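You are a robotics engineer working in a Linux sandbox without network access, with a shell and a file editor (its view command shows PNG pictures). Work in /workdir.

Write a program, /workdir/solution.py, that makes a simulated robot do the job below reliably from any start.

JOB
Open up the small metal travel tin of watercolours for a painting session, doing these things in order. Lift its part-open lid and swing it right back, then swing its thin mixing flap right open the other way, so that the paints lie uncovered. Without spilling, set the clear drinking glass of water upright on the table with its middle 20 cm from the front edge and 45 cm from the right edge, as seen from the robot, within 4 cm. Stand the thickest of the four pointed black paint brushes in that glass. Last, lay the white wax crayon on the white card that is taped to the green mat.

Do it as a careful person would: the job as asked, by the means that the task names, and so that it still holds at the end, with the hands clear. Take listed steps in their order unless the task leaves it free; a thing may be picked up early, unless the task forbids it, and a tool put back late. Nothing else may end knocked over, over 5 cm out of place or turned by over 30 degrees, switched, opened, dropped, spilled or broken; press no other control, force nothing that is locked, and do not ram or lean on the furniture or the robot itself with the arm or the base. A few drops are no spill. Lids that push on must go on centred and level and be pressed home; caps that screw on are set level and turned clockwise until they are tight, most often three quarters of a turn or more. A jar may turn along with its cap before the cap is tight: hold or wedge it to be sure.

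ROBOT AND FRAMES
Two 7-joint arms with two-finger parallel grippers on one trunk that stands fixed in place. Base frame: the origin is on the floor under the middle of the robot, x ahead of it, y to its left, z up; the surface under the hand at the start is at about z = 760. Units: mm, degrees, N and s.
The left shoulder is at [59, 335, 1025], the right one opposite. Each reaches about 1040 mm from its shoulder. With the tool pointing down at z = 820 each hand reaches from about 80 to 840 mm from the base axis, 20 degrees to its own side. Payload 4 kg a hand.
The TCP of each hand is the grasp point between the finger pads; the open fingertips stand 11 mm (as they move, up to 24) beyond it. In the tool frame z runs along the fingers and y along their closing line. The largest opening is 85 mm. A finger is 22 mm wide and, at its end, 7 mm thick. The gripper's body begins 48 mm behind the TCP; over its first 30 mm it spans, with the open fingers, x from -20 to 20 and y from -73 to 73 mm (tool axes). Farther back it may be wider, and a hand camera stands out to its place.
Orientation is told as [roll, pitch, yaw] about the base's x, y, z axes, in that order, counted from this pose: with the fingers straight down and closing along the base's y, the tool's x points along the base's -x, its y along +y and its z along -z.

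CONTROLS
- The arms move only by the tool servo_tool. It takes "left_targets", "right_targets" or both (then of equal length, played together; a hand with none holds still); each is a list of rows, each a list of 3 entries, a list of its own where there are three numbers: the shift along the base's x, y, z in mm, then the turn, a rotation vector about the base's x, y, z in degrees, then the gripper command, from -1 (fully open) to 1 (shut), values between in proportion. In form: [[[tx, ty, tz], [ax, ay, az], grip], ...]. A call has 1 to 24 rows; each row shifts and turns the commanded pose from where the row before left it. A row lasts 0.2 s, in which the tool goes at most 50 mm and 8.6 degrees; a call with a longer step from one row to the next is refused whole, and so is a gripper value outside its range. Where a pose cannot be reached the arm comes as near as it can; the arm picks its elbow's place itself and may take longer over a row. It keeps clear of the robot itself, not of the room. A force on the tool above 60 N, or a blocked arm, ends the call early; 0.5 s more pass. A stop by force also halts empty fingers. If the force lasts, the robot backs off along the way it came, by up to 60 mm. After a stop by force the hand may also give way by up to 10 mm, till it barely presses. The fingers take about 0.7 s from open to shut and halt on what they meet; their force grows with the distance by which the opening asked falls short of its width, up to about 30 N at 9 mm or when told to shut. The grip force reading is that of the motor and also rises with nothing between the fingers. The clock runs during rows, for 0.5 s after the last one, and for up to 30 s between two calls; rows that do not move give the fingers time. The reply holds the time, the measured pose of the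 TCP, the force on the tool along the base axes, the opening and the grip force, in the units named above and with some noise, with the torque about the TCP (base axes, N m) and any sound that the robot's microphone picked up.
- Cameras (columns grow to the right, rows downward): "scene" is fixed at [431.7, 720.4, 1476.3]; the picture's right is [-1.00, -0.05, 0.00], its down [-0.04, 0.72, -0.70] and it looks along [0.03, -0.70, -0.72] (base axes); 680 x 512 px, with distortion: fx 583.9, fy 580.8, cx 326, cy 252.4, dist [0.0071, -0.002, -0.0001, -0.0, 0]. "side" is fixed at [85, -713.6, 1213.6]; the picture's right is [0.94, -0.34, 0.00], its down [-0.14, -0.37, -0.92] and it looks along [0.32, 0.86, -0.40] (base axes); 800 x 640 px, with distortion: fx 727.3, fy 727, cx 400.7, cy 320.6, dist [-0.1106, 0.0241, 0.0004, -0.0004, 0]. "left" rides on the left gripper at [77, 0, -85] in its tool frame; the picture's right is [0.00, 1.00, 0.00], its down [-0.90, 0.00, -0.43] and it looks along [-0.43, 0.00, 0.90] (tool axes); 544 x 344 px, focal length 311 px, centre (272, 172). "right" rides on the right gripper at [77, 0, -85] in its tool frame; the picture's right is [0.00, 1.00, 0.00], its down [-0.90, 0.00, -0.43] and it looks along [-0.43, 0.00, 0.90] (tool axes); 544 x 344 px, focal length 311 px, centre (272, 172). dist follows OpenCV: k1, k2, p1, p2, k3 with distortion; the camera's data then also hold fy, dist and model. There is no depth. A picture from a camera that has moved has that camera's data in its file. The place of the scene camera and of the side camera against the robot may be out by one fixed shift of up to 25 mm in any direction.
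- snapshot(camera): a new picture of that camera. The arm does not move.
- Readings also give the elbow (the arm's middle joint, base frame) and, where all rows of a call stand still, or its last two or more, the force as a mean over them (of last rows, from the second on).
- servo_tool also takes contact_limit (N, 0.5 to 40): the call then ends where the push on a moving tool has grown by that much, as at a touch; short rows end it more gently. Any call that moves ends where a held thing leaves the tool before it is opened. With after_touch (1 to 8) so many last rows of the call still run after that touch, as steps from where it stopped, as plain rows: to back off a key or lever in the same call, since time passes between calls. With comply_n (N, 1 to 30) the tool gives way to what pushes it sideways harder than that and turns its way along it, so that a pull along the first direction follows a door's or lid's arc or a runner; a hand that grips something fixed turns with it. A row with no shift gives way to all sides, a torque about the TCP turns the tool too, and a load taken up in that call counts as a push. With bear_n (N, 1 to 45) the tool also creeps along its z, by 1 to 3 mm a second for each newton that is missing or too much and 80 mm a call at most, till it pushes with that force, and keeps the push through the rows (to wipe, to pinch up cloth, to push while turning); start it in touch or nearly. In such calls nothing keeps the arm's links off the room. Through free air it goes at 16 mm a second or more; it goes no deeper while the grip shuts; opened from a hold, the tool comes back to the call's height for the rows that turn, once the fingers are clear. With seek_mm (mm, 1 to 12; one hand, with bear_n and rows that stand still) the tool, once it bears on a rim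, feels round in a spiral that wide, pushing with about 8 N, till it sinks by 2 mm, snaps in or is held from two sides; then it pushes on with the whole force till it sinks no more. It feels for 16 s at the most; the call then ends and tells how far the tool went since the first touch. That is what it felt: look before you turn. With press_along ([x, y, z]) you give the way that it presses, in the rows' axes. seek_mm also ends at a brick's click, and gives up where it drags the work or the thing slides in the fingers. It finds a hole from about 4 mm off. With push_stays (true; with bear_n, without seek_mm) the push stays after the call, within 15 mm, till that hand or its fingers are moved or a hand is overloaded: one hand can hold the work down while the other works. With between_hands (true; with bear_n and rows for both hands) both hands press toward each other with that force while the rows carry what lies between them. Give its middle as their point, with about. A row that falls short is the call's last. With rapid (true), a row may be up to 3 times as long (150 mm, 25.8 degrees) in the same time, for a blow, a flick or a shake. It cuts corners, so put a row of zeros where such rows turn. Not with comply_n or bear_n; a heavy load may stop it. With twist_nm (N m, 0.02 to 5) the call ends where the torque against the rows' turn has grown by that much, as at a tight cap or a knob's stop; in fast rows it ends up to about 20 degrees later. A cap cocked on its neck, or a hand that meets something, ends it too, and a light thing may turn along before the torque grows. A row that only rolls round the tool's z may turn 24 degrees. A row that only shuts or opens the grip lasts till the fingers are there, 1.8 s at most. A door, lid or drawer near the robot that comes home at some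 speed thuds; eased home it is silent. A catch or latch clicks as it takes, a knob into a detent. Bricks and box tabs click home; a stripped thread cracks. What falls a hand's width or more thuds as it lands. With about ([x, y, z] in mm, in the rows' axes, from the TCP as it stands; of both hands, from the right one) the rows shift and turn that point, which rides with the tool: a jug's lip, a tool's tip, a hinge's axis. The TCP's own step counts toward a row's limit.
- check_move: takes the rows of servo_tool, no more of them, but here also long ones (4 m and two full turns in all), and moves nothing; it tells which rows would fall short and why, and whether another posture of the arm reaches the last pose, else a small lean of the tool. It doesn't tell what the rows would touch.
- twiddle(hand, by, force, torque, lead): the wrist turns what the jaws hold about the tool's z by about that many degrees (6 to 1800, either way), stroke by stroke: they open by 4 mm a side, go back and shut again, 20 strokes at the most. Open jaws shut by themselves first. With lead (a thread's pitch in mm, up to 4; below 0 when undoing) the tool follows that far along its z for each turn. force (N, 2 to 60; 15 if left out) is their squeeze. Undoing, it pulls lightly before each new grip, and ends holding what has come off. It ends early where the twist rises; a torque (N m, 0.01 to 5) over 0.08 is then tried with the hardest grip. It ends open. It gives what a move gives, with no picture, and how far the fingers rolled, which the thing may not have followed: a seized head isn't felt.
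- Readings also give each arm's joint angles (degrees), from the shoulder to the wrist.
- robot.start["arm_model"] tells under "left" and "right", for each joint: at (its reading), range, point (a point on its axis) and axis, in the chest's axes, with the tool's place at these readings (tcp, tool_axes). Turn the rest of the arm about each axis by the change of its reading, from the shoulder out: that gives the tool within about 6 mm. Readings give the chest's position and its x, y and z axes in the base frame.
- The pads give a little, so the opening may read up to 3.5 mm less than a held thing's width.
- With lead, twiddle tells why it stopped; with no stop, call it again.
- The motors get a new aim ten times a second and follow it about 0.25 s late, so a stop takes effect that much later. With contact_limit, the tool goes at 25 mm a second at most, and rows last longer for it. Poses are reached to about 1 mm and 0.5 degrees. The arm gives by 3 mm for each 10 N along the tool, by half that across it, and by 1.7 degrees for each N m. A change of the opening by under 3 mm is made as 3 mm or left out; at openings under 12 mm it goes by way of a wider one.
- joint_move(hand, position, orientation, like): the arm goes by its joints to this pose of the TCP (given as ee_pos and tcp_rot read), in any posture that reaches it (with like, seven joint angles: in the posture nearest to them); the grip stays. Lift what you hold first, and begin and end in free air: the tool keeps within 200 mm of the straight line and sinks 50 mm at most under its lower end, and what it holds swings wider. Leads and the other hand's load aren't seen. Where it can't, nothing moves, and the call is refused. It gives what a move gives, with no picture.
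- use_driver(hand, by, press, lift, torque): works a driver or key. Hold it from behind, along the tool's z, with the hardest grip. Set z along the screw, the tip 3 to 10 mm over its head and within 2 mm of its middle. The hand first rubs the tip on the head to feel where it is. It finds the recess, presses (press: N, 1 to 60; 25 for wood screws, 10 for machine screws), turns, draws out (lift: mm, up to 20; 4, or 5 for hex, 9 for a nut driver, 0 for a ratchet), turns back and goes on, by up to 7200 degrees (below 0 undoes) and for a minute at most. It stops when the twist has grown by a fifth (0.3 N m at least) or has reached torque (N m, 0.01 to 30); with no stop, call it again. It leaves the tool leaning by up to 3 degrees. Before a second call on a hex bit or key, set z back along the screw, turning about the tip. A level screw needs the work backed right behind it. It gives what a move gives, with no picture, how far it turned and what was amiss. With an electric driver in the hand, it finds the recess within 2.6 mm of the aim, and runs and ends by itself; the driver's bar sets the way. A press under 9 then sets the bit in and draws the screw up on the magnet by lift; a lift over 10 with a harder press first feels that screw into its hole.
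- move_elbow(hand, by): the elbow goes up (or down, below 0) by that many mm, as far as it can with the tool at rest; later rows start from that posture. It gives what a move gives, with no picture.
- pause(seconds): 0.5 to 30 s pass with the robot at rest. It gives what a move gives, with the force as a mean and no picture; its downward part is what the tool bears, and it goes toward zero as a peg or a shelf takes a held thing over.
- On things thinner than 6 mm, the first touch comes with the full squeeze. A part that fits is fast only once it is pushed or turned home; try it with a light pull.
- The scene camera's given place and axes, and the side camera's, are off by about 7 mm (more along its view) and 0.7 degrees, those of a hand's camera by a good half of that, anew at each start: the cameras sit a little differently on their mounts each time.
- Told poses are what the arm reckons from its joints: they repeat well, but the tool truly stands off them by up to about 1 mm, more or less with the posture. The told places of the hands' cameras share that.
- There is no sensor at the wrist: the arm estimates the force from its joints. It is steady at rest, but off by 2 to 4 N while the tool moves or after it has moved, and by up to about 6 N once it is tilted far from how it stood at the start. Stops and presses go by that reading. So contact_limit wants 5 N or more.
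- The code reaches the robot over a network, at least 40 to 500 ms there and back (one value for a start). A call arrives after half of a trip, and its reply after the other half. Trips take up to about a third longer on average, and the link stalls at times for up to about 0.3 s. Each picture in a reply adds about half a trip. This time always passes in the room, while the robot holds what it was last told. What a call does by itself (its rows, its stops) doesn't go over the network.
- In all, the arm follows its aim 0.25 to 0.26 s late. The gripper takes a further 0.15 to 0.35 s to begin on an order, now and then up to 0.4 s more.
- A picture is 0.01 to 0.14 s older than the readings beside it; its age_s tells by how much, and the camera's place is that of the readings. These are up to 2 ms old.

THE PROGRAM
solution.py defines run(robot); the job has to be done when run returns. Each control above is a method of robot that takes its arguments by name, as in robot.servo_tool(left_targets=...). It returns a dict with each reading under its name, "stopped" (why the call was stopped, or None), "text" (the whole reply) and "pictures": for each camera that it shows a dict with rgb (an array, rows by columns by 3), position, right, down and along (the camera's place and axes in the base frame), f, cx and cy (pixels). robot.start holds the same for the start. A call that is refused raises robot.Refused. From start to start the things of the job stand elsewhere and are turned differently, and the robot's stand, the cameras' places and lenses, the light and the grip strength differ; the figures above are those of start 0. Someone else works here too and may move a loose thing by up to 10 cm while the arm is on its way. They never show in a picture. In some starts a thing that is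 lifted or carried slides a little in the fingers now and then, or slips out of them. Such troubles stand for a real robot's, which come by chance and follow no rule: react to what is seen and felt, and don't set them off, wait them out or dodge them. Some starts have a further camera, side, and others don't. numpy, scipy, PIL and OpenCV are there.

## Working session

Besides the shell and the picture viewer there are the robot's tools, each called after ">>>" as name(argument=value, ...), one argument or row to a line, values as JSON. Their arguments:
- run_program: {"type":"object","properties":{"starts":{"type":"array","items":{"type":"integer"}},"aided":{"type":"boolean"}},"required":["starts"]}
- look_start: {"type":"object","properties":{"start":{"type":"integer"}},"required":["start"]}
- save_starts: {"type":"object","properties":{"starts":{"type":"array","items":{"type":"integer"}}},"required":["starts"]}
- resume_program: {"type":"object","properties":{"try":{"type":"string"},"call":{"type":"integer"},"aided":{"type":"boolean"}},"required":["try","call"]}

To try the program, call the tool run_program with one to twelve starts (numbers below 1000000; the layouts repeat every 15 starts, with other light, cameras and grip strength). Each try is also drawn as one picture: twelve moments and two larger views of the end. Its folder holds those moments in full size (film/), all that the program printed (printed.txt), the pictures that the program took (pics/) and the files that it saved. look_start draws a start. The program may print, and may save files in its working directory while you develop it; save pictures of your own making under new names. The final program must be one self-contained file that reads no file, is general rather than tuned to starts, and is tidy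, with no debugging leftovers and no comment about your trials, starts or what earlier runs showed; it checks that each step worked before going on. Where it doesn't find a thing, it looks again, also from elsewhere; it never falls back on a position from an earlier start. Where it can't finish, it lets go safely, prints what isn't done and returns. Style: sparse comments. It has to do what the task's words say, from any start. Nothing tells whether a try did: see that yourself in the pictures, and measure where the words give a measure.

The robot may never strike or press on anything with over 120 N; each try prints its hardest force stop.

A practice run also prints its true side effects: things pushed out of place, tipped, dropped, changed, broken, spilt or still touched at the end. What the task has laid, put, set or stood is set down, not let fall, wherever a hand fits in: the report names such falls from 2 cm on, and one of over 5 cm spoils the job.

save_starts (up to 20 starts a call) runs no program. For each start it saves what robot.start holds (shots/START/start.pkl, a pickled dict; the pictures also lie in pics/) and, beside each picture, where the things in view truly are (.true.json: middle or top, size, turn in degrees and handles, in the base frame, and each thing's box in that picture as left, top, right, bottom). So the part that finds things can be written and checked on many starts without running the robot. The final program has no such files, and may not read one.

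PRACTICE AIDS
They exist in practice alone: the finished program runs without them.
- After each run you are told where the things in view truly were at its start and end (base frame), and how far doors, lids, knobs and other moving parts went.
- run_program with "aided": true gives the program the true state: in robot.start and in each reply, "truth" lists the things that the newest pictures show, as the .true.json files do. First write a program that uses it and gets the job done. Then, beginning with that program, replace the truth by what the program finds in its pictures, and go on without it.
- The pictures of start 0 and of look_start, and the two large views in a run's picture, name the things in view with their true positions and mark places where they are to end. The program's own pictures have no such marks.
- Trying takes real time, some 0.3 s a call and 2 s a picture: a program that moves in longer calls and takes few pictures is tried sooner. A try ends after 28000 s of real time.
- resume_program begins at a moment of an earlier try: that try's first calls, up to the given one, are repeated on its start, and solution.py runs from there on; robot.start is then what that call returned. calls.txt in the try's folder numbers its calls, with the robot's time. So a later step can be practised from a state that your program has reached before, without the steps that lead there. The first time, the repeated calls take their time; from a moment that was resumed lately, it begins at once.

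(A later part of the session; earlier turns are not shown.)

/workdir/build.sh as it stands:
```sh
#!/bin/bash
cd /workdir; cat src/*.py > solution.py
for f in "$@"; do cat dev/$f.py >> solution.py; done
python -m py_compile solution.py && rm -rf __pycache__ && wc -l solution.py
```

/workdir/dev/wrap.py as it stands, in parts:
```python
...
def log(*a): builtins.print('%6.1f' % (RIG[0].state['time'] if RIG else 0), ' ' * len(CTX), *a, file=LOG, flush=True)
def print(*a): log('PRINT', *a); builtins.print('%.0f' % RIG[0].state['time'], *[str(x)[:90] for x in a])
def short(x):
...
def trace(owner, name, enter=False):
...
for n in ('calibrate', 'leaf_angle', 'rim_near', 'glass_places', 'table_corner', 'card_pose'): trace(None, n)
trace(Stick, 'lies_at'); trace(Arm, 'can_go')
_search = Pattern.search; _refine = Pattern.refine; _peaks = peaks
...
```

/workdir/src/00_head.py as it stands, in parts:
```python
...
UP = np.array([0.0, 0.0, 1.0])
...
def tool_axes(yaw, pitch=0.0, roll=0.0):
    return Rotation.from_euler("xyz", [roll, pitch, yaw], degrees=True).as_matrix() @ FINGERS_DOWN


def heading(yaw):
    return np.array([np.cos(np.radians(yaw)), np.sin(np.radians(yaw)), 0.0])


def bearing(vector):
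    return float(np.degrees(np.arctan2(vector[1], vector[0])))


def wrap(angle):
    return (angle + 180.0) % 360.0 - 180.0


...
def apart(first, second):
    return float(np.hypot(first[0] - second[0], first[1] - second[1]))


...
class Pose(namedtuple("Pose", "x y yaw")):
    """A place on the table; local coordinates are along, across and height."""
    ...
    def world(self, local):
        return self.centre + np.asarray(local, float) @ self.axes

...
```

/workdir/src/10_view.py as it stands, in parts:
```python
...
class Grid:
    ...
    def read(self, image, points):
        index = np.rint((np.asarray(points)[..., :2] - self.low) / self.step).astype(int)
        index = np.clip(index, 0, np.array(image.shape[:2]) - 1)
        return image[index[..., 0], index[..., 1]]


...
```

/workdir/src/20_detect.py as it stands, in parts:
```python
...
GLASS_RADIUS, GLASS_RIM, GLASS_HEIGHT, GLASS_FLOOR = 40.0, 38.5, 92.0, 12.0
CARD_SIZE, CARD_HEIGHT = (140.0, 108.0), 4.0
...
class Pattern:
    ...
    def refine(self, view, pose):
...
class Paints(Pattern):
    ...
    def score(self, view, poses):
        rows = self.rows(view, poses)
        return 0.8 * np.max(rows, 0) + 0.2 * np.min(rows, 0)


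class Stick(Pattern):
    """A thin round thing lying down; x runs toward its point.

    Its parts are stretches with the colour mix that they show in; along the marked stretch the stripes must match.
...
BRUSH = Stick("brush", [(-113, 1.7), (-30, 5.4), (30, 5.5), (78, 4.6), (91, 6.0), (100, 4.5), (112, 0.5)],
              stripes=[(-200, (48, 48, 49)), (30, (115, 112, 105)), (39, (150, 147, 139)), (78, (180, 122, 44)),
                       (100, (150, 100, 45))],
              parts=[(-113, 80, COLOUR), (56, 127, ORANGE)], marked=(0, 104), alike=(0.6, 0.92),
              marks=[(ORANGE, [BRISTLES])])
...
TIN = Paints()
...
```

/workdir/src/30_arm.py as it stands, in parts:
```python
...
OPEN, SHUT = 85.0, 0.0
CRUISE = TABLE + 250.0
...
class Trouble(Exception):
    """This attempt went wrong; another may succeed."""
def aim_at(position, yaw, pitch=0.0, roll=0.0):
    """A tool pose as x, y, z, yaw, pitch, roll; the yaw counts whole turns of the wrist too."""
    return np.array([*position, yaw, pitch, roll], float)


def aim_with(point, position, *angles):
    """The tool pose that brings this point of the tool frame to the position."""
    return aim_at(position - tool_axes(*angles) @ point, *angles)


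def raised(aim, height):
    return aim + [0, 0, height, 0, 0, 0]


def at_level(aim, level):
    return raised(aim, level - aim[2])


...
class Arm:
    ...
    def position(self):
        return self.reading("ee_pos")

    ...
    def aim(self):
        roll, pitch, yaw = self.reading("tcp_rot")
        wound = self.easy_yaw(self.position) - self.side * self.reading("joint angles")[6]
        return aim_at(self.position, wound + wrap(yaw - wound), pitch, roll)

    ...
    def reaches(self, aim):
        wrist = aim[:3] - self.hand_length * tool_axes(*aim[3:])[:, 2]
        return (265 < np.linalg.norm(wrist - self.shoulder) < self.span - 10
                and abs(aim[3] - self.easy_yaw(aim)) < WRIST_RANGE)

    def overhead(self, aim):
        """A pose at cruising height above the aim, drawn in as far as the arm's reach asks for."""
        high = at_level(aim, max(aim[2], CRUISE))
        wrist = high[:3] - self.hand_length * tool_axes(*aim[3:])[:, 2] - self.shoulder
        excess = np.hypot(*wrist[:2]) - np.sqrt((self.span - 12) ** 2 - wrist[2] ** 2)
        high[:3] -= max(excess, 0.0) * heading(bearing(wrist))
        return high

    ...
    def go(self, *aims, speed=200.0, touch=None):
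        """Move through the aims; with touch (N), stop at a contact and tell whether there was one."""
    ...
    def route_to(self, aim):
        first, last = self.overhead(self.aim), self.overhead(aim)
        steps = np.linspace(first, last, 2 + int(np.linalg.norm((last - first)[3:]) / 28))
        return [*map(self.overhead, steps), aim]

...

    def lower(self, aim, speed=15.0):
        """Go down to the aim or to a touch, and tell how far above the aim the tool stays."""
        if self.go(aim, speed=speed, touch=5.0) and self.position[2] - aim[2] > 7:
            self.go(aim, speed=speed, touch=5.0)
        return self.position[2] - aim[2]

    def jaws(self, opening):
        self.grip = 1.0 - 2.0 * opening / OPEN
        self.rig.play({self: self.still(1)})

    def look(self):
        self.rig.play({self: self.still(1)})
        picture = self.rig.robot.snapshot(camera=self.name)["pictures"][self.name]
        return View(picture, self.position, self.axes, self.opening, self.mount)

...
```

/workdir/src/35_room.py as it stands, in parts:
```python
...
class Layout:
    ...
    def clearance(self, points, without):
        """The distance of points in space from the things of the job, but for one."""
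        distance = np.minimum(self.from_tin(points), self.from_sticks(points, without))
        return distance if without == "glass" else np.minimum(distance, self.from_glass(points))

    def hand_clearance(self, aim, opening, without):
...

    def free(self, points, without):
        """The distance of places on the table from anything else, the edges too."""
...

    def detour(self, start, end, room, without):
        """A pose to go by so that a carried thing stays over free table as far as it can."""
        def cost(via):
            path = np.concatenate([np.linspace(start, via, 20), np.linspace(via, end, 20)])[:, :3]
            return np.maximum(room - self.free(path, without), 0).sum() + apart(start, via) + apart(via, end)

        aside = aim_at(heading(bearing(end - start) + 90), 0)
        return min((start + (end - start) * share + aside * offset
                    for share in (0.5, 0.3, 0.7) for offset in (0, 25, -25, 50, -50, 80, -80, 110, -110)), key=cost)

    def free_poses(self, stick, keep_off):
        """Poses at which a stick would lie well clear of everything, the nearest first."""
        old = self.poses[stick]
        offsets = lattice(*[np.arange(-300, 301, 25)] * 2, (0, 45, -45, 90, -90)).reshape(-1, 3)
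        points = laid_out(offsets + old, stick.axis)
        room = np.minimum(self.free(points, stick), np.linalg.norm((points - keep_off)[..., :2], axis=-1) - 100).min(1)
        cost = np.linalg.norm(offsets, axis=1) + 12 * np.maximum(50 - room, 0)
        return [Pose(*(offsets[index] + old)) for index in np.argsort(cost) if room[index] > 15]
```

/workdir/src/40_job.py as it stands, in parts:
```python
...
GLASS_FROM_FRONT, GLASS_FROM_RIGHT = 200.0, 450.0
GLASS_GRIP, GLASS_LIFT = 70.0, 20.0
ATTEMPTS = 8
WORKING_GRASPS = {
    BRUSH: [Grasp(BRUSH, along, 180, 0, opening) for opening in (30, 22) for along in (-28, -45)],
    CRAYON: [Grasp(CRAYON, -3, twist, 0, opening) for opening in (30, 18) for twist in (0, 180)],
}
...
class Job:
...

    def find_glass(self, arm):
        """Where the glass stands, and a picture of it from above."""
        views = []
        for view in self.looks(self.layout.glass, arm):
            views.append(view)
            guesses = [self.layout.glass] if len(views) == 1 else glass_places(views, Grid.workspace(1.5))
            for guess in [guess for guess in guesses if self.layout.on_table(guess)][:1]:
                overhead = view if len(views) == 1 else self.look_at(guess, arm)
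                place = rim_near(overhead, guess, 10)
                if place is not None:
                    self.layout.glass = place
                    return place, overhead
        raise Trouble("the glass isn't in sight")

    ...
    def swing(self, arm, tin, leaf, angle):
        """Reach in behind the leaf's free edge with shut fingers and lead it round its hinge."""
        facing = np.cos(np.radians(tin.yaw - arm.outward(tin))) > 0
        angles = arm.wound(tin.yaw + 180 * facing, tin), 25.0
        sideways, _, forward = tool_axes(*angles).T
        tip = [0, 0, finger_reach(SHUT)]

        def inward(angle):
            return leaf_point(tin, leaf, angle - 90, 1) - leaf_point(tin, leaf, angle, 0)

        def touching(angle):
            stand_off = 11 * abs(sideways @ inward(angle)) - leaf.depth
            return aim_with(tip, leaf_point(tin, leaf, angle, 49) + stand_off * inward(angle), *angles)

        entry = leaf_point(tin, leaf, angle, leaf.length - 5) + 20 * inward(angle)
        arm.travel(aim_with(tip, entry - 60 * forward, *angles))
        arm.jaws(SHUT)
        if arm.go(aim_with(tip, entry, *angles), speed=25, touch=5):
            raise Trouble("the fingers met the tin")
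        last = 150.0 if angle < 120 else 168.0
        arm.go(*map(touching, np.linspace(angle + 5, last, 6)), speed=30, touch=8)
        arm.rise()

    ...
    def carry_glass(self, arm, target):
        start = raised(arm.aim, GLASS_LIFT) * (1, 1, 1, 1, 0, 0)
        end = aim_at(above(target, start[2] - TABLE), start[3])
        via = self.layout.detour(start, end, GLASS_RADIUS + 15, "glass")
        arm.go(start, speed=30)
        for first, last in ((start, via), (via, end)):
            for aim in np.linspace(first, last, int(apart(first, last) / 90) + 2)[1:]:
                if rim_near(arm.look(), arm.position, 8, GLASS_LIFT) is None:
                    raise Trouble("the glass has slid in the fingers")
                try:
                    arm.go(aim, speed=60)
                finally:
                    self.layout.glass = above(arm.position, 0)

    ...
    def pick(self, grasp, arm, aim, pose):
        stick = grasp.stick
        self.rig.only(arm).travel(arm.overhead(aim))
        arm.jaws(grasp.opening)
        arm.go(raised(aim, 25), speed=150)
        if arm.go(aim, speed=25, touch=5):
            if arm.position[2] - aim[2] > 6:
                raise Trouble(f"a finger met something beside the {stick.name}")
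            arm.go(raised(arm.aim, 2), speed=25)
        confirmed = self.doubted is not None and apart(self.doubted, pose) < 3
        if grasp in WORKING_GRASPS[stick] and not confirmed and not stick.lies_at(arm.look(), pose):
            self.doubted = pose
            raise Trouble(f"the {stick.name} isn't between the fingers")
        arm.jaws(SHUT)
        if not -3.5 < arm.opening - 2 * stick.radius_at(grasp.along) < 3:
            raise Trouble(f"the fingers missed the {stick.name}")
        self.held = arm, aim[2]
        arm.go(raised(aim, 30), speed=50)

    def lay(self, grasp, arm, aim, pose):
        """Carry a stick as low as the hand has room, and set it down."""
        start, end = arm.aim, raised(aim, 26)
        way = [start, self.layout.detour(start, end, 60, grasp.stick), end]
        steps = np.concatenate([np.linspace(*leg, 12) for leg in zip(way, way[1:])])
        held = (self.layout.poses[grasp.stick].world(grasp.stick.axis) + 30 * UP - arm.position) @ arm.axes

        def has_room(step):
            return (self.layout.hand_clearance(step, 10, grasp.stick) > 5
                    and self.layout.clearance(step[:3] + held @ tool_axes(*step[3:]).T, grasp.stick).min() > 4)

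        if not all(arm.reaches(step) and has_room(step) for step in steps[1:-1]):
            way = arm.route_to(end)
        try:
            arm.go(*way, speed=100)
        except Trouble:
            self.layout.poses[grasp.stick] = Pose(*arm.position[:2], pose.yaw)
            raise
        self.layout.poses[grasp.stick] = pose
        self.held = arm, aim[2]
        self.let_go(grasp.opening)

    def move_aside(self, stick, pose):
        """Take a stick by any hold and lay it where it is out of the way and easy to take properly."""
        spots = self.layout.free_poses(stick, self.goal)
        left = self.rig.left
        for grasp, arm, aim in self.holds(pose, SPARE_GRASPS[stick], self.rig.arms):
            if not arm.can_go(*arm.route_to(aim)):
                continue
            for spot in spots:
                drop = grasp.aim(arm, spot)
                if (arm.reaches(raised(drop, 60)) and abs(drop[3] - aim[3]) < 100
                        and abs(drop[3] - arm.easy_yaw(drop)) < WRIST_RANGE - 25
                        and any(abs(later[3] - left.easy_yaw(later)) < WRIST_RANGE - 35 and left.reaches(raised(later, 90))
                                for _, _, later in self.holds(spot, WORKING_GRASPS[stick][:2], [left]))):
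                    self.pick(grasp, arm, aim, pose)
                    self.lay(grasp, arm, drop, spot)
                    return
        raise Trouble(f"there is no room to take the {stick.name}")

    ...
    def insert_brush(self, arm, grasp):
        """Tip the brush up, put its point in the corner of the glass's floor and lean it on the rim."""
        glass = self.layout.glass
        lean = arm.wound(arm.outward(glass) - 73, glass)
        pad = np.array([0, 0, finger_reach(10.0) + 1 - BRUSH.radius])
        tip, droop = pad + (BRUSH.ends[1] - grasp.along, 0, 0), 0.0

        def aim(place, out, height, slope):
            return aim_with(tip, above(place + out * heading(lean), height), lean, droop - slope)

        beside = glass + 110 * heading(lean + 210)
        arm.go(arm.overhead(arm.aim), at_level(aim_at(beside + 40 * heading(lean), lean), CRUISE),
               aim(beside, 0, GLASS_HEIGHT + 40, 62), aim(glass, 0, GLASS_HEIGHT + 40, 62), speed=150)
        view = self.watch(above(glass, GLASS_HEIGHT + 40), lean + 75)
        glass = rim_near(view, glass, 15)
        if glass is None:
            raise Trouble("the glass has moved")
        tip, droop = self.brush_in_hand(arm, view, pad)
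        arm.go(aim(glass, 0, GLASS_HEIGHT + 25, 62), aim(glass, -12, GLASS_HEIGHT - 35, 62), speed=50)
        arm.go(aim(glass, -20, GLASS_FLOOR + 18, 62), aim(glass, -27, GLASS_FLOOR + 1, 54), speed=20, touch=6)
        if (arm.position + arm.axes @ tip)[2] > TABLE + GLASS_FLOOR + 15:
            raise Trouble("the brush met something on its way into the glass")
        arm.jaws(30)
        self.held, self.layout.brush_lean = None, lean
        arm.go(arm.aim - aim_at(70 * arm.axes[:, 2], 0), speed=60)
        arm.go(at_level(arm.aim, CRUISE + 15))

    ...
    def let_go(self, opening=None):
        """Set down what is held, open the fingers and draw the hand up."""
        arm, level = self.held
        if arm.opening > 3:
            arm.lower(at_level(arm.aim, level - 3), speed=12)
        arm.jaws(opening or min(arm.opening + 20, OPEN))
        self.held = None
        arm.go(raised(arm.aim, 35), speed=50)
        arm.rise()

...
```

```bash
cd /workdir && for r in 011_start10 011_start11; do grep -h "held thing left\|> pick\|< find  \|w [0-9]\.[0-9] \|w 1[01]\.[0-9] " runs/$r/log.txt | grep -v "! \|PRINT" | awk '$1>140' | sed 's/q \[.*\]//; s/  */ /g' | cut -c1-140; echo; done
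```

```text
 170.9 < find = (441.1 137.4 355.0)
 170.9 > pick (. (brush -28 180 0 30) left [413.2 139.8 786.1 175. 0. 0. ] (441.1 137.4 355.0))
 181.5 left 1 [413.2 139.3 786.6 175.1 -0.2 0.1] F [ 0.8 -1.1 1.8] w 10.8 
 182.7 left 3 [412.9 140.3 816. 175.1 -0.1 0.2] F [ 0.4 -1.6 0.1] w 10.8 
 189.7 left 28 [ 394.3 -190.5 1024.9 233.3 -61.6 0.1] F [0.4 3.3 3.1] w 10.8 
 200.0 left 9 [ 402.3 -178.2 949.4 233.7 -62.6 0.3] F [0.6 0.9 3.6] w 10.8 
 203.4 left 14 [ 401.6 -181.1 898.5 233.4 -54.2 -0.1] F [1.3 1.1 1.4] w 10.8 
 223.8 < find = (289.5 155.3 79.6)
 223.8 > pick (. (crayon -3 0 0 30) left [289. 152.3 786.1 79.6 0. 0. ] (289.5 155.3 79.6))
 234.8 left 1 [289.2 152.7 786.7 80. 0. 0. ] F [0.9 0.6 2.5] w 8.5 
 236.0 left 3 [288.7 152.6 816. 79.5 -0.1 -0.2] F [ 1.7 0.2 -1.8] w 8.5 
 238.4 left 23 [441.3 143.8 816.3 88.2 0. 0.4] F [-0.2 0.5 1.3] w 0.0 stopped in row 10 (left hand): the held thing left the tool; the comma
 261.3 < find = (330.0 146.3 86.0)
 261.3 > pick (. (crayon -3 0 0 30) left [329.7 143.3 786.1 86. 0. 0. ] (330.0 146.3 86.0))
 272.2 left 1 [329.7 143.3 786.2 86. 0.2 -0.3] F [ 2.3 -0.5 0.8] w 8.5 
 273.4 left 3 [329.3 143.3 816.5 86.1 0. 0.1] F [ 0.4 -1. -0.8] w 8.5 
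 275.6 left 21 [452.7 133.6 816.4 91.5 -0.1 0.1] F [ 1.3 -1. 1.7] w 0.0 stopped in row 8 (left hand): the held thing left the tool; the comm
 296.2 < find = (413.2 137.4 89.0)
 296.2 > pick (. (crayon -3 0 0 30) left [413.1 134.4 786.1 89. 0. 0. ] (413.2 137.4 89.0))
 307.0 left 1 [414. 135. 786.7 89.2 -0.2 0. ] F [ 1.8 -1.1 0.2] w 8.5 
 308.2 left 3 [412.9 134.4 816.5 88.7 -0.2 -0.1] F [ 1. -0.3 -0.8] w 8.5 
 309.5 left 17 [464.3 143.4 816. 91.4 0. 0.1] F [0.9 0.5 0.3] w 0.0 stopped in row 5 (left hand): the held thing left the tool; the commande
 329.5 < find = (430.3 140.2 89.6)
 329.5 > pick (. (crayon -3 0 0 30) left [430.3 137.2 786.1 89.6 0. 0. ] (430.3 140.2 89.6))
 340.6 left 1 [429.6 137.1 786.5 89.5 -0.2 -0.4] F [ 0.5 -0.7 2.1] w 8.5 
 341.8 left 3 [430.5 137.5 816.9 89.5 0.2 -0.1] F [ 1.1 0.1 -0.6] w 8.5 
 344.0 left 16 [544.2 158.2 816.1 95.2 0.3 0.2] F [ 0.8 -0.9 0.1] w 0.0 stopped in row 8 (left hand): the held thing left the tool; the comm
 364.1 < find = (505.8 154.3 93.6)
 364.1 > pick (. (crayon -3 0 0 30) left [506. 151.3 786.1 93.6 0. 0. ] (505.8 154.3 93.6))
 375.4 left 1 [505.5 151.8 787. 93.5 -0.2 -0.2] F [-0.8 0.3 1.3] w 8.5 
 376.7 left 3 [506.1 151.3 816.3 94.1 0.2 0. ] F [0.3 0.3 0.2] w 0.0 stopped in row 3 (left hand): the held thing left the tool; the command
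 393.7 < find = (503.7 154.7 94.0)
 393.7 > pick (. (crayon -3 0 0 30) left [503.9 151.7 786.1 94. 0. 0. ] (503.7 154.7 94.0))
 405.0 left 1 [504.5 152.3 786.3 94. 0.1 0. ] F [ 0.4 -2.1 3.5] w 8.5 
 406.3 left 3 [503.2 151.8 816.3 94. 0.2 0. ] F [ 1.4 -1.9 -0.6] w 8.5 
 409.5 left 13 [696.7 188.7 815.3 103. 0. -0.1] F [-1.9 -0.4 -1.2] w 8.5 
 411.2 left 12 [696.7 189. 808.4 103. 0. -0.2] F [0.5 1.1 0. ] w 8.5 stopped in row 5 (left hand): the force on the tool changed by as much 
 413.8 left 9 [696.9 189. 790.6 103. -0.3 0.1] F [ 0.5 1.1 -1.3] w 8.5 stopped in row 9 (left hand): the force on the tool changed by as muc
 427.0 < find = (693.9 193.6 104.0)
 434.6 < find = (630.2 -35.3 349.0)
 440.9 < find = (630.2 -35.3 349.0)
 462.1 < find = (693.9 194.0 104.4)

 161.2 < find = (473.0 97.0 270.0)
 161.2 > pick (. (brush -28 180 0 30) left [473. 125. 786.1 90. 0. 0. ] (473.0 97.0 270.0))
 174.3 left 1 [472.9 125.7 787. 90.1 -0.4 -0.2] F [ 0.6 -2.1 -0.8] w 10.8 
 175.7 left 3 [473.5 124.9 815.8 90.1 -0.1 0.2] F [-0.9 -0.3 -0.8] w 10.8 
 178.5 left 40 [ 470.3 91.7 1010.2 113.8 -0.1 0.3] F [ 0.1 -0.8 0.1] w 0.0 stopped in row 11 (left hand): the held thing left the tool; the 
 199.5 < find = (478.3 77.0 286.0)
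 199.5 > pick (. (brush -28 180 0 30) left [470.5 103.9 786.1 106. 0. 0. ] (478.3 77.0 286.0))
 212.4 left 1 [470.5 104.1 786.2 105.9 0. -0.1] F [ 0.3 -1.2 0.6] w 10.8 
 213.8 left 3 [470.7 103.5 816.8 106. 0. -0.1] F [-1.1 -1.1 0.6] w 10.8 
 223.1 left 38 [ 444.4 -191.1 1024. 237.9 -61.9 -0.8] F [-2.6 -0.4 -0.4] w 10.8 
 234.5 left 9 [ 455.6 -178.9 948.2 237.5 -62.3 -0.3] F [-2.5 -1.1 0. ] w 10.8 
 238.1 left 14 [ 454.7 -182.1 897.8 237. -53.5 0.1] F [-2.1 -2.8 1.6] w 10.8 
 260.7 < find = (452.4 284.4 201.6)
 260.7 > pick (. (crayon -3 0 0 30) left [455.2 285.6 786.1 201.6 0. 0. ] (452.4 284.4 201.6))
 272.9 left 1 [455.6 285.4 786.3 201.8 -0.1 0.1] F [ 1.4 -0.6 0.4] w 8.4 
 274.3 left 3 [455.6 285.4 816.2 201.7 -0.1 0.1] F [ 0.7 -1.1 1. ] w 7.9 
 279.4 left 21 [745.2 196.8 815.8 283.7 0.3 -0.1] F [-0.3 -0.6 0.2] w 7.6 
 282.9 left 12 [744.3 197.3 792. 283.6 0.2 0. ] F [ 1. -1. 0.6] w 7.6 stopped in row 12 (left hand): the force on the tool changed by as muc
 299.9 < find = (744.2 191.8 -76.8)
 308.8 < find = (682.2 -35.0 349.2)
 317.1 < find = (681.6 -35.0 349.2)
 343.5 < find = (744.2 192.8 -76.8)
```

View /workdir/runs/011_start11/film.png

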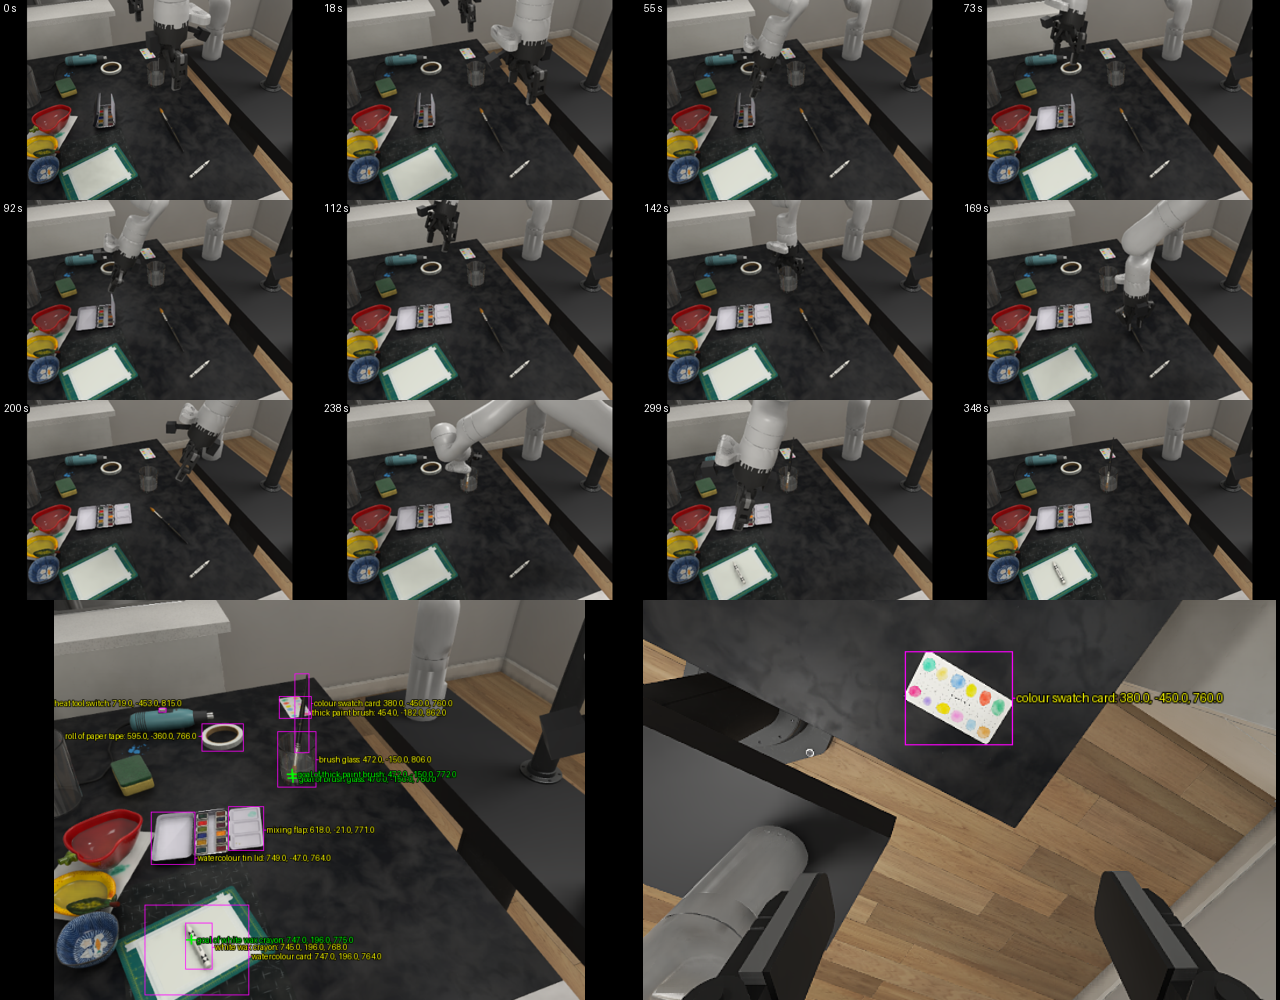

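```bash
cd /workdir && python - <<'E'
def sub(p,*pairs):
    s=open(p).read()
    for a,b in pairs:
        assert s.count(a)==1,(p,a,s.count(a))
        s=s.replace(a,b)
    open(p,'w').write(s)
open('dev/ed.py','w').write('''def sub(p,*pairs):
    s=open(p).read()
    for a,b in pairs:
        assert s.count(a)==1,(p,a,s.count(a))
        s=s.replace(a,b)
    open(p,'w').write(s)
def between(p,a,b,new):
    s=open(p).read();i=s.index(a);j=s.index(b,i+1) if b else len(s)
    open(p,'w').write(s[:i]+new+s[j:])
''')
import sys;sys.path.insert(0,'dev')
from ed import *
sub('src/20_detect.py',('''        return 0.8 * np.max(rows, 0) + 0.2 * np.min(rows, 0)
''','''        return 0.8 * np.max(rows, 0) + 0.2 * np.min(rows, 0)

    def lies_at(self, view, pose):
        score, found = self.refine(view, pose)
        return score > 0.35 and apart(found, pose) < 5
'''))
between('src/30_arm.py','    def lower(','    def jaws(','''    def lower(self, level):
        """Go down to this level, or till a touch lets the tool get no further."""
        height = np.inf
        while level + 7 < self.position[2] < height - 1 or height == np.inf:
            height = self.position[2]
            self.go(at_level(self.aim, level), speed=12, touch=5)

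''')
between('src/35_room.py','    def detour(','    def free_poses(','''    def detours(self, start, end, room, without):
        """Poses to go by, first those that keep a carried thing over free table."""
        def cost(via):
            path = np.concatenate([np.linspace(start, via, 20), np.linspace(via, end, 20)])[:, :3]
            return np.maximum(room - self.free(path, without), 0).sum() + apart(start, via) + apart(via, end)

        aside = aim_at(heading(bearing(end - start) + 90), 0)
        return sorted((start + (end - start) * share + aside * offset
                       for share in (0.5, 0.3, 0.7) for offset in (0, 25, -25, 50, -50, 80, -80, 110, -110)), key=cost)

''')
J='src/40_job.py'
sub(J,('ATTEMPTS = 8','ATTEMPTS = 14'),
('self.layout.detour(start, end, GLASS_RADIUS + 15, "glass")','self.layout.detours(start, end, GLASS_RADIUS + 15, "glass")[0]'),
('arm.lower(at_level(arm.aim, level - 3), speed=12)','arm.lower(level - 3)'),
('''        arm.jaws(SHUT)
        if arm.go(aim_with(tip, entry, *angles), speed=25, touch=5):
            raise Trouble("the fingers met the tin")
''','''        self.confirm(TIN, arm, tin)
        arm.jaws(SHUT)
        if arm.go(aim_with(tip, entry, *angles), speed=25, touch=5):
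            raise Trouble("the fingers met the tin")
        self.confirm(TIN, arm, tin)
'''),
('''        confirmed = self.doubted is not None and apart(self.doubted, pose) < 3
        if grasp in WORKING_GRASPS[stick] and not confirmed and not stick.lies_at(arm.look(), pose):
            self.doubted = pose
            raise Trouble(f"the {stick.name} isn't between the fingers")
''','''        if grasp in WORKING_GRASPS[stick]:
            self.confirm(stick, arm, pose)
'''),
('''    def find_glass(self''','''    def confirm(self, thing, arm, pose):
        """A last look from close by; a doubt that a fresh search has cleared isn't raised again."""
        if (self.doubted is None or apart(self.doubted, pose) > 3) and not thing.lies_at(arm.look(), pose):
            self.doubted = pose
            raise Trouble(f"the {thing.name} is no longer where it was")

    def find_glass(self'''),
('''        beside = glass + 110 * heading(lean + 210)
        arm.go(arm.overhead(arm.aim), at_level(aim_at(beside + 40 * heading(lean), lean), CRUISE),
               aim(beside, 0, GLASS_HEIGHT + 40, 62), aim(glass, 0, GLASS_HEIGHT + 40, 62), speed=150)
''','''        stages = [at_level(aim_at(glass + distance * heading(lean + 220), lean), arm.position[2])
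                  for distance in (170, 230)]
        way = self.low_way(BRUSH, arm, stages) or arm.route_to(at_level(stages[0], CRUISE))
        self.carry(BRUSH, arm, way + [aim(place, 0, GLASS_HEIGHT + 40, 62)
                                      for place in (glass + 110 * heading(lean + 210), glass)])
'''))
between(J,'    def lay(self','    def move_aside','''    def low_way(self, stick, arm, ends):
        """A way to one of the ends on which a stick that was just picked up can't fall far."""
        start = arm.aim
        held = (self.layout.poses[stick].world(stick.axis) + STICK_LIFT * UP - arm.position) @ arm.axes

        def has_room(step):
            return (arm.reaches(step) and self.layout.hand_clearance(step, 10, stick) > 5
                    and self.layout.clearance(step[:3] + held @ tool_axes(*step[3:]).T, stick).min() > 6)

        for end in ends:
            for via in self.layout.detours(start, end, 60, stick)[:12]:
                for yaw in (via[3], start[3], end[3]):
                    way = [aim_at(via[:3], yaw, *via[4:]), end]
                    if all(has_room(step) for leg in zip([start] + way, way) for step in np.linspace(*leg, 16)[1:]):
                        return way
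        return None

    def carry(self, stick, arm, way):
        try:
            arm.go(*way, speed=100)
        except Trouble:
            self.layout.poses[stick] = Pose(*arm.position[:2], arm.aim[3])
            raise

    def lay(self, grasp, arm, aim, pose):
        end = raised(aim, STICK_LIFT - CARD_HEIGHT)
        self.carry(grasp.stick, arm, self.low_way(grasp.stick, arm, [end]) or arm.route_to(end))
        self.layout.poses[grasp.stick] = pose
        self.held = arm, aim[2]
        self.let_go(grasp.opening)

''')
sub(J,('arm.go(raised(aim, 30), speed=50)','arm.go(raised(aim, STICK_LIFT), speed=50)'),
('GLASS_GRIP, GLASS_LIFT = 70.0, 20.0','GLASS_GRIP, GLASS_LIFT, STICK_LIFT = 70.0, 20.0, 30.0'))
sub('dev/wrap.py',("trace(Stick, 'lies_at');","trace(Stick, 'lies_at'); trace(Paints, 'lies_at');"),("[str(x)[:90] for x in a]","[str(x).replace('Trouble: ', '')[:62] for x in a]"))
E
./build.sh wrap
```

```text
1366 solution.py
```

>>> run_program(
  starts=[30,31,34,35,39,42],
)

```text
start 30: the program ran to its end; ended at 302 s after 210 calls; force stops 0; side effects: none; picture: runs/012_start30/film.png
truly, at the start (base frame, mm): watercolour tin lid middle [711.0, 61.0, 809.0], turned to 70.0 degrees (shut 0.0, open 180.0); mixing flap middle [649.0, 73.0, 804.0], turned to 85.0 degrees (shut 0.0, open 180.0); brush glass middle [381.0, -238.0, 806.0], turned 127.0 degrees; front of the craft table top [405.0, 250.0, 760.0], turned -90.0 degrees; thick paint brush middle [304.0, -29.0, 766.0], turned -87.0 degrees; brush glass top [381.0, -238.0, 772.0], turned 127.0 degrees; white wax crayon middle [472.0, 290.0, 764.0], turned -120.0 degrees; watercolour card middle [747.0, 296.0, 764.0], turned -76.0 degrees; roll of paper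 tape middle [595.0, -260.0, 766.0], turned -90.0 degrees; brown paint pan middle [655.0, 23.0, 766.0], turned -101.0 degrees; crimson paint pan middle [673.0, 117.0, 766.0], turned -101.0 degrees; dark indigo paint pan middle [658.0, 39.0, 766.0], turned -101.0 degrees; bottom-edge tape strip middle [679.0, 280.0, 764.0], turned -76.0 degrees; dark green paint pan middle [690.0, 18.0, 766.0], turned -101.0 degrees; red paint pan middle [693.0, 38.0, 766.0], turned -101.0 degrees; teal paint pan middle [707.0, 109.0, 766.0], turned -101.0 degrees
truly, at the end (base frame, mm): watercolour tin lid middle [749.0, 53.0, 764.0], turned to 180.0 degrees (shut 0.0, open 180.0); mixing flap middle [618.0, 79.0, 771.0], turned to 180.0 degrees (shut 0.0, open 180.0); brush glass middle [471.0, -48.0, 806.0], turned 127.0 degrees; front of the craft table top [405.0, 250.0, 760.0], turned -90.0 degrees; thick paint brush middle [456.0, -82.0, 862.0], turned 64.0 degrees; brush glass top [471.0, -48.0, 772.0], turned 127.0 degrees; white wax crayon middle [746.0, 293.0, 768.0], turned -77.0 degrees; watercolour card middle [747.0, 296.0, 764.0], turned -76.0 degrees; colour swatch card middle [380.0, -350.0, 760.0], turned -90.0 degrees; roll of paper tape middle [595.0, -260.0, 766.0], turned -90.0 degrees; fine paint brush middle [672.0, 473.0, 763.0], turned 4.0 degrees
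truly, parts that move: watercolour tin lid turns from 0 (shut) to 180 (open) degrees: 70 at the start, 70 to 180 on the way, 180 at the end; mixing flap turns from 0 (shut) to 180 (open) degrees: 85 at the start, 85 to 180 on the way, 180 at the end; heat tool switch slides from 0 (shut) to 12 (open) mm: 0 at the start, 0 to 0 on the way, 0 at the end; pan clip slides from 0 (shut) to 1 (open) mm: -0.1 at the start, -0.1 to -0.1 on the way, -0.1 at the end
62 the tin is no longer where it was
302 All done.

start 31: the program ran to its end; ended at 349 s after 223 calls; force stops 0; side effects: none; picture: runs/012_start31/film.png
truly, at the start (base frame, mm): watercolour tin lid middle [761.0, 61.0, 809.0], turned to 70.0 degrees (shut 0.0, open 180.0); mixing flap middle [699.0, 73.0, 804.0], turned to 85.0 degrees (shut 0.0, open 180.0); brush glass middle [571.0, -16.0, 806.0], turned 78.0 degrees; front of the craft table top [455.0, 250.0, 760.0], turned -90.0 degrees; thick paint brush middle [555.0, 217.0, 766.0], turned -104.0 degrees; brush glass top [571.0, -16.0, 772.0], turned 78.0 degrees; white wax crayon middle [418.0, 159.0, 764.0], turned -9.0 degrees; watercolour card middle [797.0, 296.0, 764.0], turned -76.0 degrees; roll of paper tape middle [645.0, -260.0, 766.0], turned -90.0 degrees; colour swatch card middle [430.0, -350.0, 760.0], turned -90.0 degrees; bottom-edge tape strip middle [729.0, 280.0, 764.0], turned -76.0 degrees; fine paint brush middle [722.0, 474.0, 763.0], turned 4.0 degrees; thin paint brush middle [742.0, 465.0, 764.0], turned 7.0 degrees; medium paint brush middle [751.0, 484.0, 765.0], turned 0.0 degrees; heat tool switch middle [769.0, -353.0, 815.0], slid to 0.0 (shut 0.0, open 12.0); left-edge tape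 strip middle [786.0, 349.0, 764.0], turned -166.0 degrees
truly, at the end (base frame, mm): watercolour tin lid middle [799.0, 54.0, 764.0], turned to 180.0 degrees (shut 0.0, open 180.0); mixing flap middle [668.0, 79.0, 771.0], turned to 180.0 degrees (shut 0.0, open 180.0); brush glass middle [519.0, -50.0, 806.0], turned 78.0 degrees; front of the craft table top [455.0, 250.0, 760.0], turned -90.0 degrees; thick paint brush middle [508.0, -85.0, 862.0], turned 69.0 degrees; brush glass top [519.0, -50.0, 772.0], turned 78.0 degrees; white wax crayon middle [794.0, 293.0, 768.0], turned -77.0 degrees; watercolour card middle [795.0, 295.0, 764.0], turned -76.0 degrees; colour swatch card middle [430.0, -350.0, 760.0], turned -90.0 degrees
truly, parts that move: watercolour tin lid turns from 0 (shut) to 180 (open) degrees: 70 at the start, 70 to 180 on the way, 180 at the end; mixing flap turns from 0 (shut) to 180 (open) degrees: 85 at the start, 85 to 180 on the way, 180 at the end; heat tool switch slides from 0 (shut) to 12 (open) mm: 0 at the start, 0 to 0 on the way, 0 at the end; pan clip slides from 0 (shut) to 1 (open) mm: -0.1 at the start, -0.1 to -0.1 on the way, -0.1 at the end
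62 the tin is no longer where it was
190 the brush is no longer where it was
349 All done.

start 34: the program ran to its end; ended at 400 s after 271 calls; force stops 0; side effects: none; picture: runs/012_start34/film.png
truly, at the start (base frame, mm): watercolour tin lid middle [761.0, 11.0, 809.0], turned to 70.0 degrees (shut 0.0, open 180.0); mixing flap middle [699.0, 23.0, 804.0], turned to 85.0 degrees (shut 0.0, open 180.0); brush glass middle [552.0, -455.0, 806.0], turned -23.0 degrees; front of the craft table top [455.0, 200.0, 760.0], turned -90.0 degrees; thick paint brush middle [415.0, -140.0, 766.0], turned -85.0 degrees; brush glass top [552.0, -455.0, 772.0], turned -23.0 degrees; white wax crayon middle [346.0, 308.0, 764.0], turned -111.0 degrees; watercolour card middle [797.0, 246.0, 764.0], turned -76.0 degrees; roll of paper tape middle [645.0, -310.0, 766.0], turned -90.0 degrees; bottom-edge tape strip middle [729.0, 230.0, 764.0], turned -76.0 degrees; crimson paint pan middle [723.0, 67.0, 766.0], turned -101.0 degrees; dark violet paint pan middle [719.0, 46.0, 766.0], turned -101.0 degrees; orange pan of yellow paint middle [715.0, 28.0, 766.0], turned -101.0 degrees; colour swatch card middle [430.0, -400.0, 760.0], turned -90.0 degrees; pink paint pan middle [711.0, 5.0, 766.0], turned -101.0 degrees; teal paint pan middle [757.0, 59.0, 766.0], turned -101.0 degrees
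truly, at the end (base frame, mm): watercolour tin lid middle [799.0, 4.0, 764.0], turned to 180.0 degrees (shut 0.0, open 180.0); mixing flap middle [668.0, 29.0, 771.0], turned to 180.0 degrees (shut 0.0, open 180.0); brush glass middle [521.0, -97.0, 806.0], turned -23.0 degrees; front of the craft table top [455.0, 200.0, 760.0], turned -90.0 degrees; thick paint brush middle [505.0, -129.0, 862.0], turned 61.0 degrees; brush glass top [521.0, -97.0, 772.0], turned -23.0 degrees; white wax crayon middle [794.0, 246.0, 768.0], turned -77.0 degrees; watercolour card middle [795.0, 245.0, 764.0], turned -76.0 degrees; colour swatch card middle [430.0, -400.0, 760.0], turned -90.0 degrees; roll of paper tape middle [645.0, -310.0, 766.0], turned -90.0 degrees
truly, parts that move: watercolour tin lid turns from 0 (shut) to 180 (open) degrees: 70 at the start, 70 to 180 on the way, 180 at the end; mixing flap turns from 0 (shut) to 180 (open) degrees: 85 at the start, 85 to 180 on the way, 180 at the end; pan clip slides from 0 (shut) to 1 (open) mm: -0.1 at the start, -0.1 to -0.1 on the way, -0.1 at the end; heat tool switch slides from 0 (shut) to 12 (open) mm: 0 at the start, 0 to 0 on the way, 0 at the end
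54 the tin is no longer where it was
76 the fingers met the tin
96 the fingers met the tin
400 All done.

start 35: the program ran to its end; ended at 420 s after 231 calls; force stops 0; side effects: none; picture: runs/012_start35/film.png
truly, at the start (base frame, mm): watercolour tin lid middle [761.0, -39.0, 809.0], turned to 70.0 degrees (shut 0.0, open 180.0); mixing flap middle [699.0, -27.0, 804.0], turned to 85.0 degrees (shut 0.0, open 180.0); brush glass middle [531.0, -209.0, 806.0], turned -5.0 degrees; front of the craft table top [455.0, 150.0, 760.0], turned -90.0 degrees; thick paint brush middle [376.0, -151.0, 766.0], turned 116.0 degrees; brush glass top [531.0, -209.0, 772.0], turned -5.0 degrees; white wax crayon middle [580.0, 58.0, 764.0], turned -150.0 degrees; watercolour card middle [797.0, 196.0, 764.0], turned -76.0 degrees; roll of paper tape middle [645.0, -360.0, 766.0], turned -90.0 degrees; colour swatch card middle [430.0, -450.0, 760.0], turned -90.0 degrees; heat tool switch middle [769.0, -453.0, 815.0], slid to 0.0 (shut 0.0, open 12.0); craft heat tool middle [750.0, -450.0, 786.0], turned 170.0 degrees; brown paint pan middle [705.0, -77.0, 766.0], turned -101.0 degrees; dark indigo paint pan middle [708.0, -61.0, 766.0], turned -101.0 degrees; dark green paint pan middle [740.0, -82.0, 766.0], turned -101.0 degrees; sponge middle [860.0, -260.0, 776.0]
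truly, at the end (base frame, mm): watercolour tin lid middle [799.0, -47.0, 764.0], turned to 180.0 degrees (shut 0.0, open 180.0); mixing flap middle [668.0, -21.0, 771.0], turned to 180.0 degrees (shut 0.0, open 180.0); brush glass middle [518.0, -150.0, 806.0], turned -5.0 degrees; front of the craft table top [455.0, 150.0, 760.0], turned -90.0 degrees; thick paint brush middle [502.0, -183.0, 862.0], turned 59.0 degrees; brush glass top [518.0, -150.0, 772.0], turned -5.0 degrees; white wax crayon middle [798.0, 192.0, 768.0], turned -77.0 degrees; watercolour card middle [797.0, 196.0, 764.0], turned -76.0 degrees; colour swatch card middle [430.0, -450.0, 760.0], turned -90.0 degrees; roll of paper tape middle [645.0, -360.0, 766.0], turned -90.0 degrees
truly, parts that move: watercolour tin lid turns from 0 (shut) to 180 (open) degrees: 70 at the start, 70 to 180 on the way, 180 at the end; mixing flap turns from 0 (shut) to 180 (open) degrees: 85 at the start, 85 to 180 on the way, 180 at the end; heat tool switch slides from 0 (shut) to 12 (open) mm: 0 at the start, 0 to 0 on the way, 0 at the end; pan clip slides from 0 (shut) to 1 (open) mm: -0.1 at the start, -0.1 to -0.1 on the way, -0.1 at the end
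66 the tin is no longer where it was
420 All done.

start 39: the program ran to its end; ended at 297 s after 203 calls; force stops 0; side effects: none; picture: runs/012_start39/film.png
truly, at the start (base frame, mm): watercolour tin lid middle [661.0, 11.0, 809.0], turned to 70.0 degrees (shut 0.0, open 180.0); mixing flap middle [599.0, 23.0, 804.0], turned to 85.0 degrees (shut 0.0, open 180.0); brush glass middle [392.0, -166.0, 806.0], turned -62.0 degrees; front of the craft table top [355.0, 200.0, 760.0], turned -90.0 degrees; thick paint brush middle [462.0, 190.0, 766.0], turned 178.0 degrees; brush glass top [392.0, -166.0, 772.0], turned -62.0 degrees; white wax crayon middle [423.0, 428.0, 764.0], turned 80.0 degrees; watercolour card middle [697.0, 246.0, 764.0], turned -76.0 degrees; bottom-edge tape strip middle [629.0, 230.0, 764.0], turned -76.0 degrees; brown paint pan middle [605.0, -27.0, 766.0], turned -101.0 degrees; dark indigo paint pan middle [608.0, -11.0, 766.0], turned -101.0 degrees; pink paint pan middle [611.0, 5.0, 766.0], turned -101.0 degrees; dark green paint pan middle [640.0, -32.0, 766.0], turned -101.0 degrees; roll of paper tape middle [545.0, -310.0, 766.0], turned -90.0 degrees; orange pan of yellow paint middle [615.0, 28.0, 766.0], turned -101.0 degrees; red paint pan middle [643.0, -12.0, 766.0], turned -101.0 degrees
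truly, at the end (base frame, mm): watercolour tin lid middle [699.0, 4.0, 764.0], turned to 180.0 degrees (shut 0.0, open 180.0); mixing flap middle [568.0, 29.0, 771.0], turned to 180.0 degrees (shut 0.0, open 180.0); brush glass middle [423.0, -96.0, 806.0], turned -62.0 degrees; front of the craft table top [355.0, 200.0, 760.0], turned -90.0 degrees; thick paint brush middle [405.0, -129.0, 862.0], turned 57.0 degrees; brush glass top [423.0, -96.0, 772.0], turned -62.0 degrees; white wax crayon middle [697.0, 245.0, 768.0], turned 104.0 degrees; watercolour card middle [697.0, 246.0, 764.0], turned -76.0 degrees; colour swatch card middle [330.0, -400.0, 760.0], turned -90.0 degrees; roll of paper tape middle [545.0, -310.0, 766.0], turned -90.0 degrees; heat tool switch middle [669.0, -403.0, 815.0], slid to 0.0 (shut 0.0, open 12.0); fine paint brush middle [622.0, 424.0, 763.0], turned 4.0 degrees; craft heat tool middle [650.0, -400.0, 786.0], turned 170.0 degrees; thin paint brush middle [642.0, 415.0, 764.0], turned 7.0 degrees; medium paint brush middle [651.0, 434.0, 765.0], turned 0.0 degrees; practice card middle [610.0, 590.0, 760.0], turned -86.0 degrees
truly, parts that move: watercolour tin lid turns from 0 (shut) to 180 (open) degrees: 70 at the start, 70 to 180 on the way, 180 at the end; mixing flap turns from 0 (shut) to 180 (open) degrees: 85 at the start, 85 to 180 on the way, 180 at the end; heat tool switch slides from 0 (shut) to 12 (open) mm: 0 at the start, 0 to 0 on the way, 0 at the end; pan clip slides from 0 (shut) to 1 (open) mm: -0.1 at the start, -0.1 to -0.1 on the way, -0.1 at the end
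50 the tin is no longer where it was
296 All done.

start 42: the program ran to its end; ended at 400 s after 254 calls; force stops 0; side effects: none; picture: runs/012_start42/film.png
truly, at the start (base frame, mm): watercolour tin lid middle [661.0, 11.0, 809.0], turned to 70.0 degrees (shut 0.0, open 180.0); mixing flap middle [599.0, 23.0, 804.0], turned to 85.0 degrees (shut 0.0, open 180.0); brush glass middle [359.0, -92.0, 806.0], turned -108.0 degrees; front of the craft table top [355.0, 200.0, 760.0], turned -90.0 degrees; thick paint brush middle [340.0, 38.0, 766.0], turned 170.0 degrees; brush glass top [359.0, -92.0, 772.0], turned -108.0 degrees; white wax crayon middle [416.0, 324.0, 764.0], turned -163.0 degrees; watercolour card middle [697.0, 246.0, 764.0], turned -76.0 degrees; roll of paper tape middle [545.0, -310.0, 766.0], turned -90.0 degrees; bottom-edge tape strip middle [629.0, 230.0, 764.0], turned -76.0 degrees; heat tool switch middle [669.0, -403.0, 815.0], slid to 0.0 (shut 0.0, open 12.0); crimson paint pan middle [623.0, 67.0, 766.0], turned -101.0 degrees; brown paint pan middle [605.0, -27.0, 766.0], turned -101.0 degrees; large craft mat middle [693.0, 237.0, 761.0], turned -88.0 degrees; left-edge tape strip middle [686.0, 299.0, 764.0], turned -167.0 degrees; small craft mat middle [699.0, 246.0, 762.0], turned -76.0 degrees
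truly, at the end (base frame, mm): watercolour tin lid middle [699.0, 3.0, 764.0], turned to 180.0 degrees (shut 0.0, open 180.0); mixing flap middle [568.0, 29.0, 771.0], turned to 180.0 degrees (shut 0.0, open 180.0); brush glass middle [422.0, -97.0, 806.0], turned -108.0 degrees; front of the craft table top [355.0, 200.0, 760.0], turned -90.0 degrees; thick paint brush middle [402.0, -128.0, 862.0], turned 57.0 degrees; brush glass top [422.0, -97.0, 772.0], turned -108.0 degrees; white wax crayon middle [695.0, 245.0, 768.0], turned -77.0 degrees; watercolour card middle [697.0, 246.0, 764.0], turned -76.0 degrees; colour swatch card middle [330.0, -400.0, 760.0], turned -90.0 degrees; roll of paper tape middle [545.0, -310.0, 766.0], turned -90.0 degrees; heat tool switch middle [669.0, -403.0, 815.0], slid to 0.0 (shut 0.0, open 12.0); fine paint brush middle [622.0, 423.0, 763.0], turned 4.0 degrees; craft heat tool middle [650.0, -400.0, 786.0], turned 170.0 degrees; thin paint brush middle [642.0, 415.0, 764.0], turned 7.0 degrees; medium paint brush middle [651.0, 434.0, 765.0], turned 0.0 degrees; practice card middle [610.0, 590.0, 760.0], turned -86.0 degrees
truly, parts that move: watercolour tin lid turns from 0 (shut) to 180 (open) degrees: 70 at the start, 70 to 180 on the way, 180 at the end; mixing flap turns from 0 (shut) to 180 (open) degrees: 85 at the start, 85 to 180 on the way, 180 at the end; heat tool switch slides from 0 (shut) to 12 (open) mm: 0 at the start, 0 to 0 on the way, 0 at the end; pan clip slides from 0 (shut) to 1 (open) mm: -0.1 at the start, -0.1 to -0.1 on the way, -0.1 at the end
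65 the tin is no longer where it was
198 stopped in row 3 (left hand): the held thing left the tool; th
245 stopped in row 7 (left hand): the held thing left the tool; th
400 All done.
```

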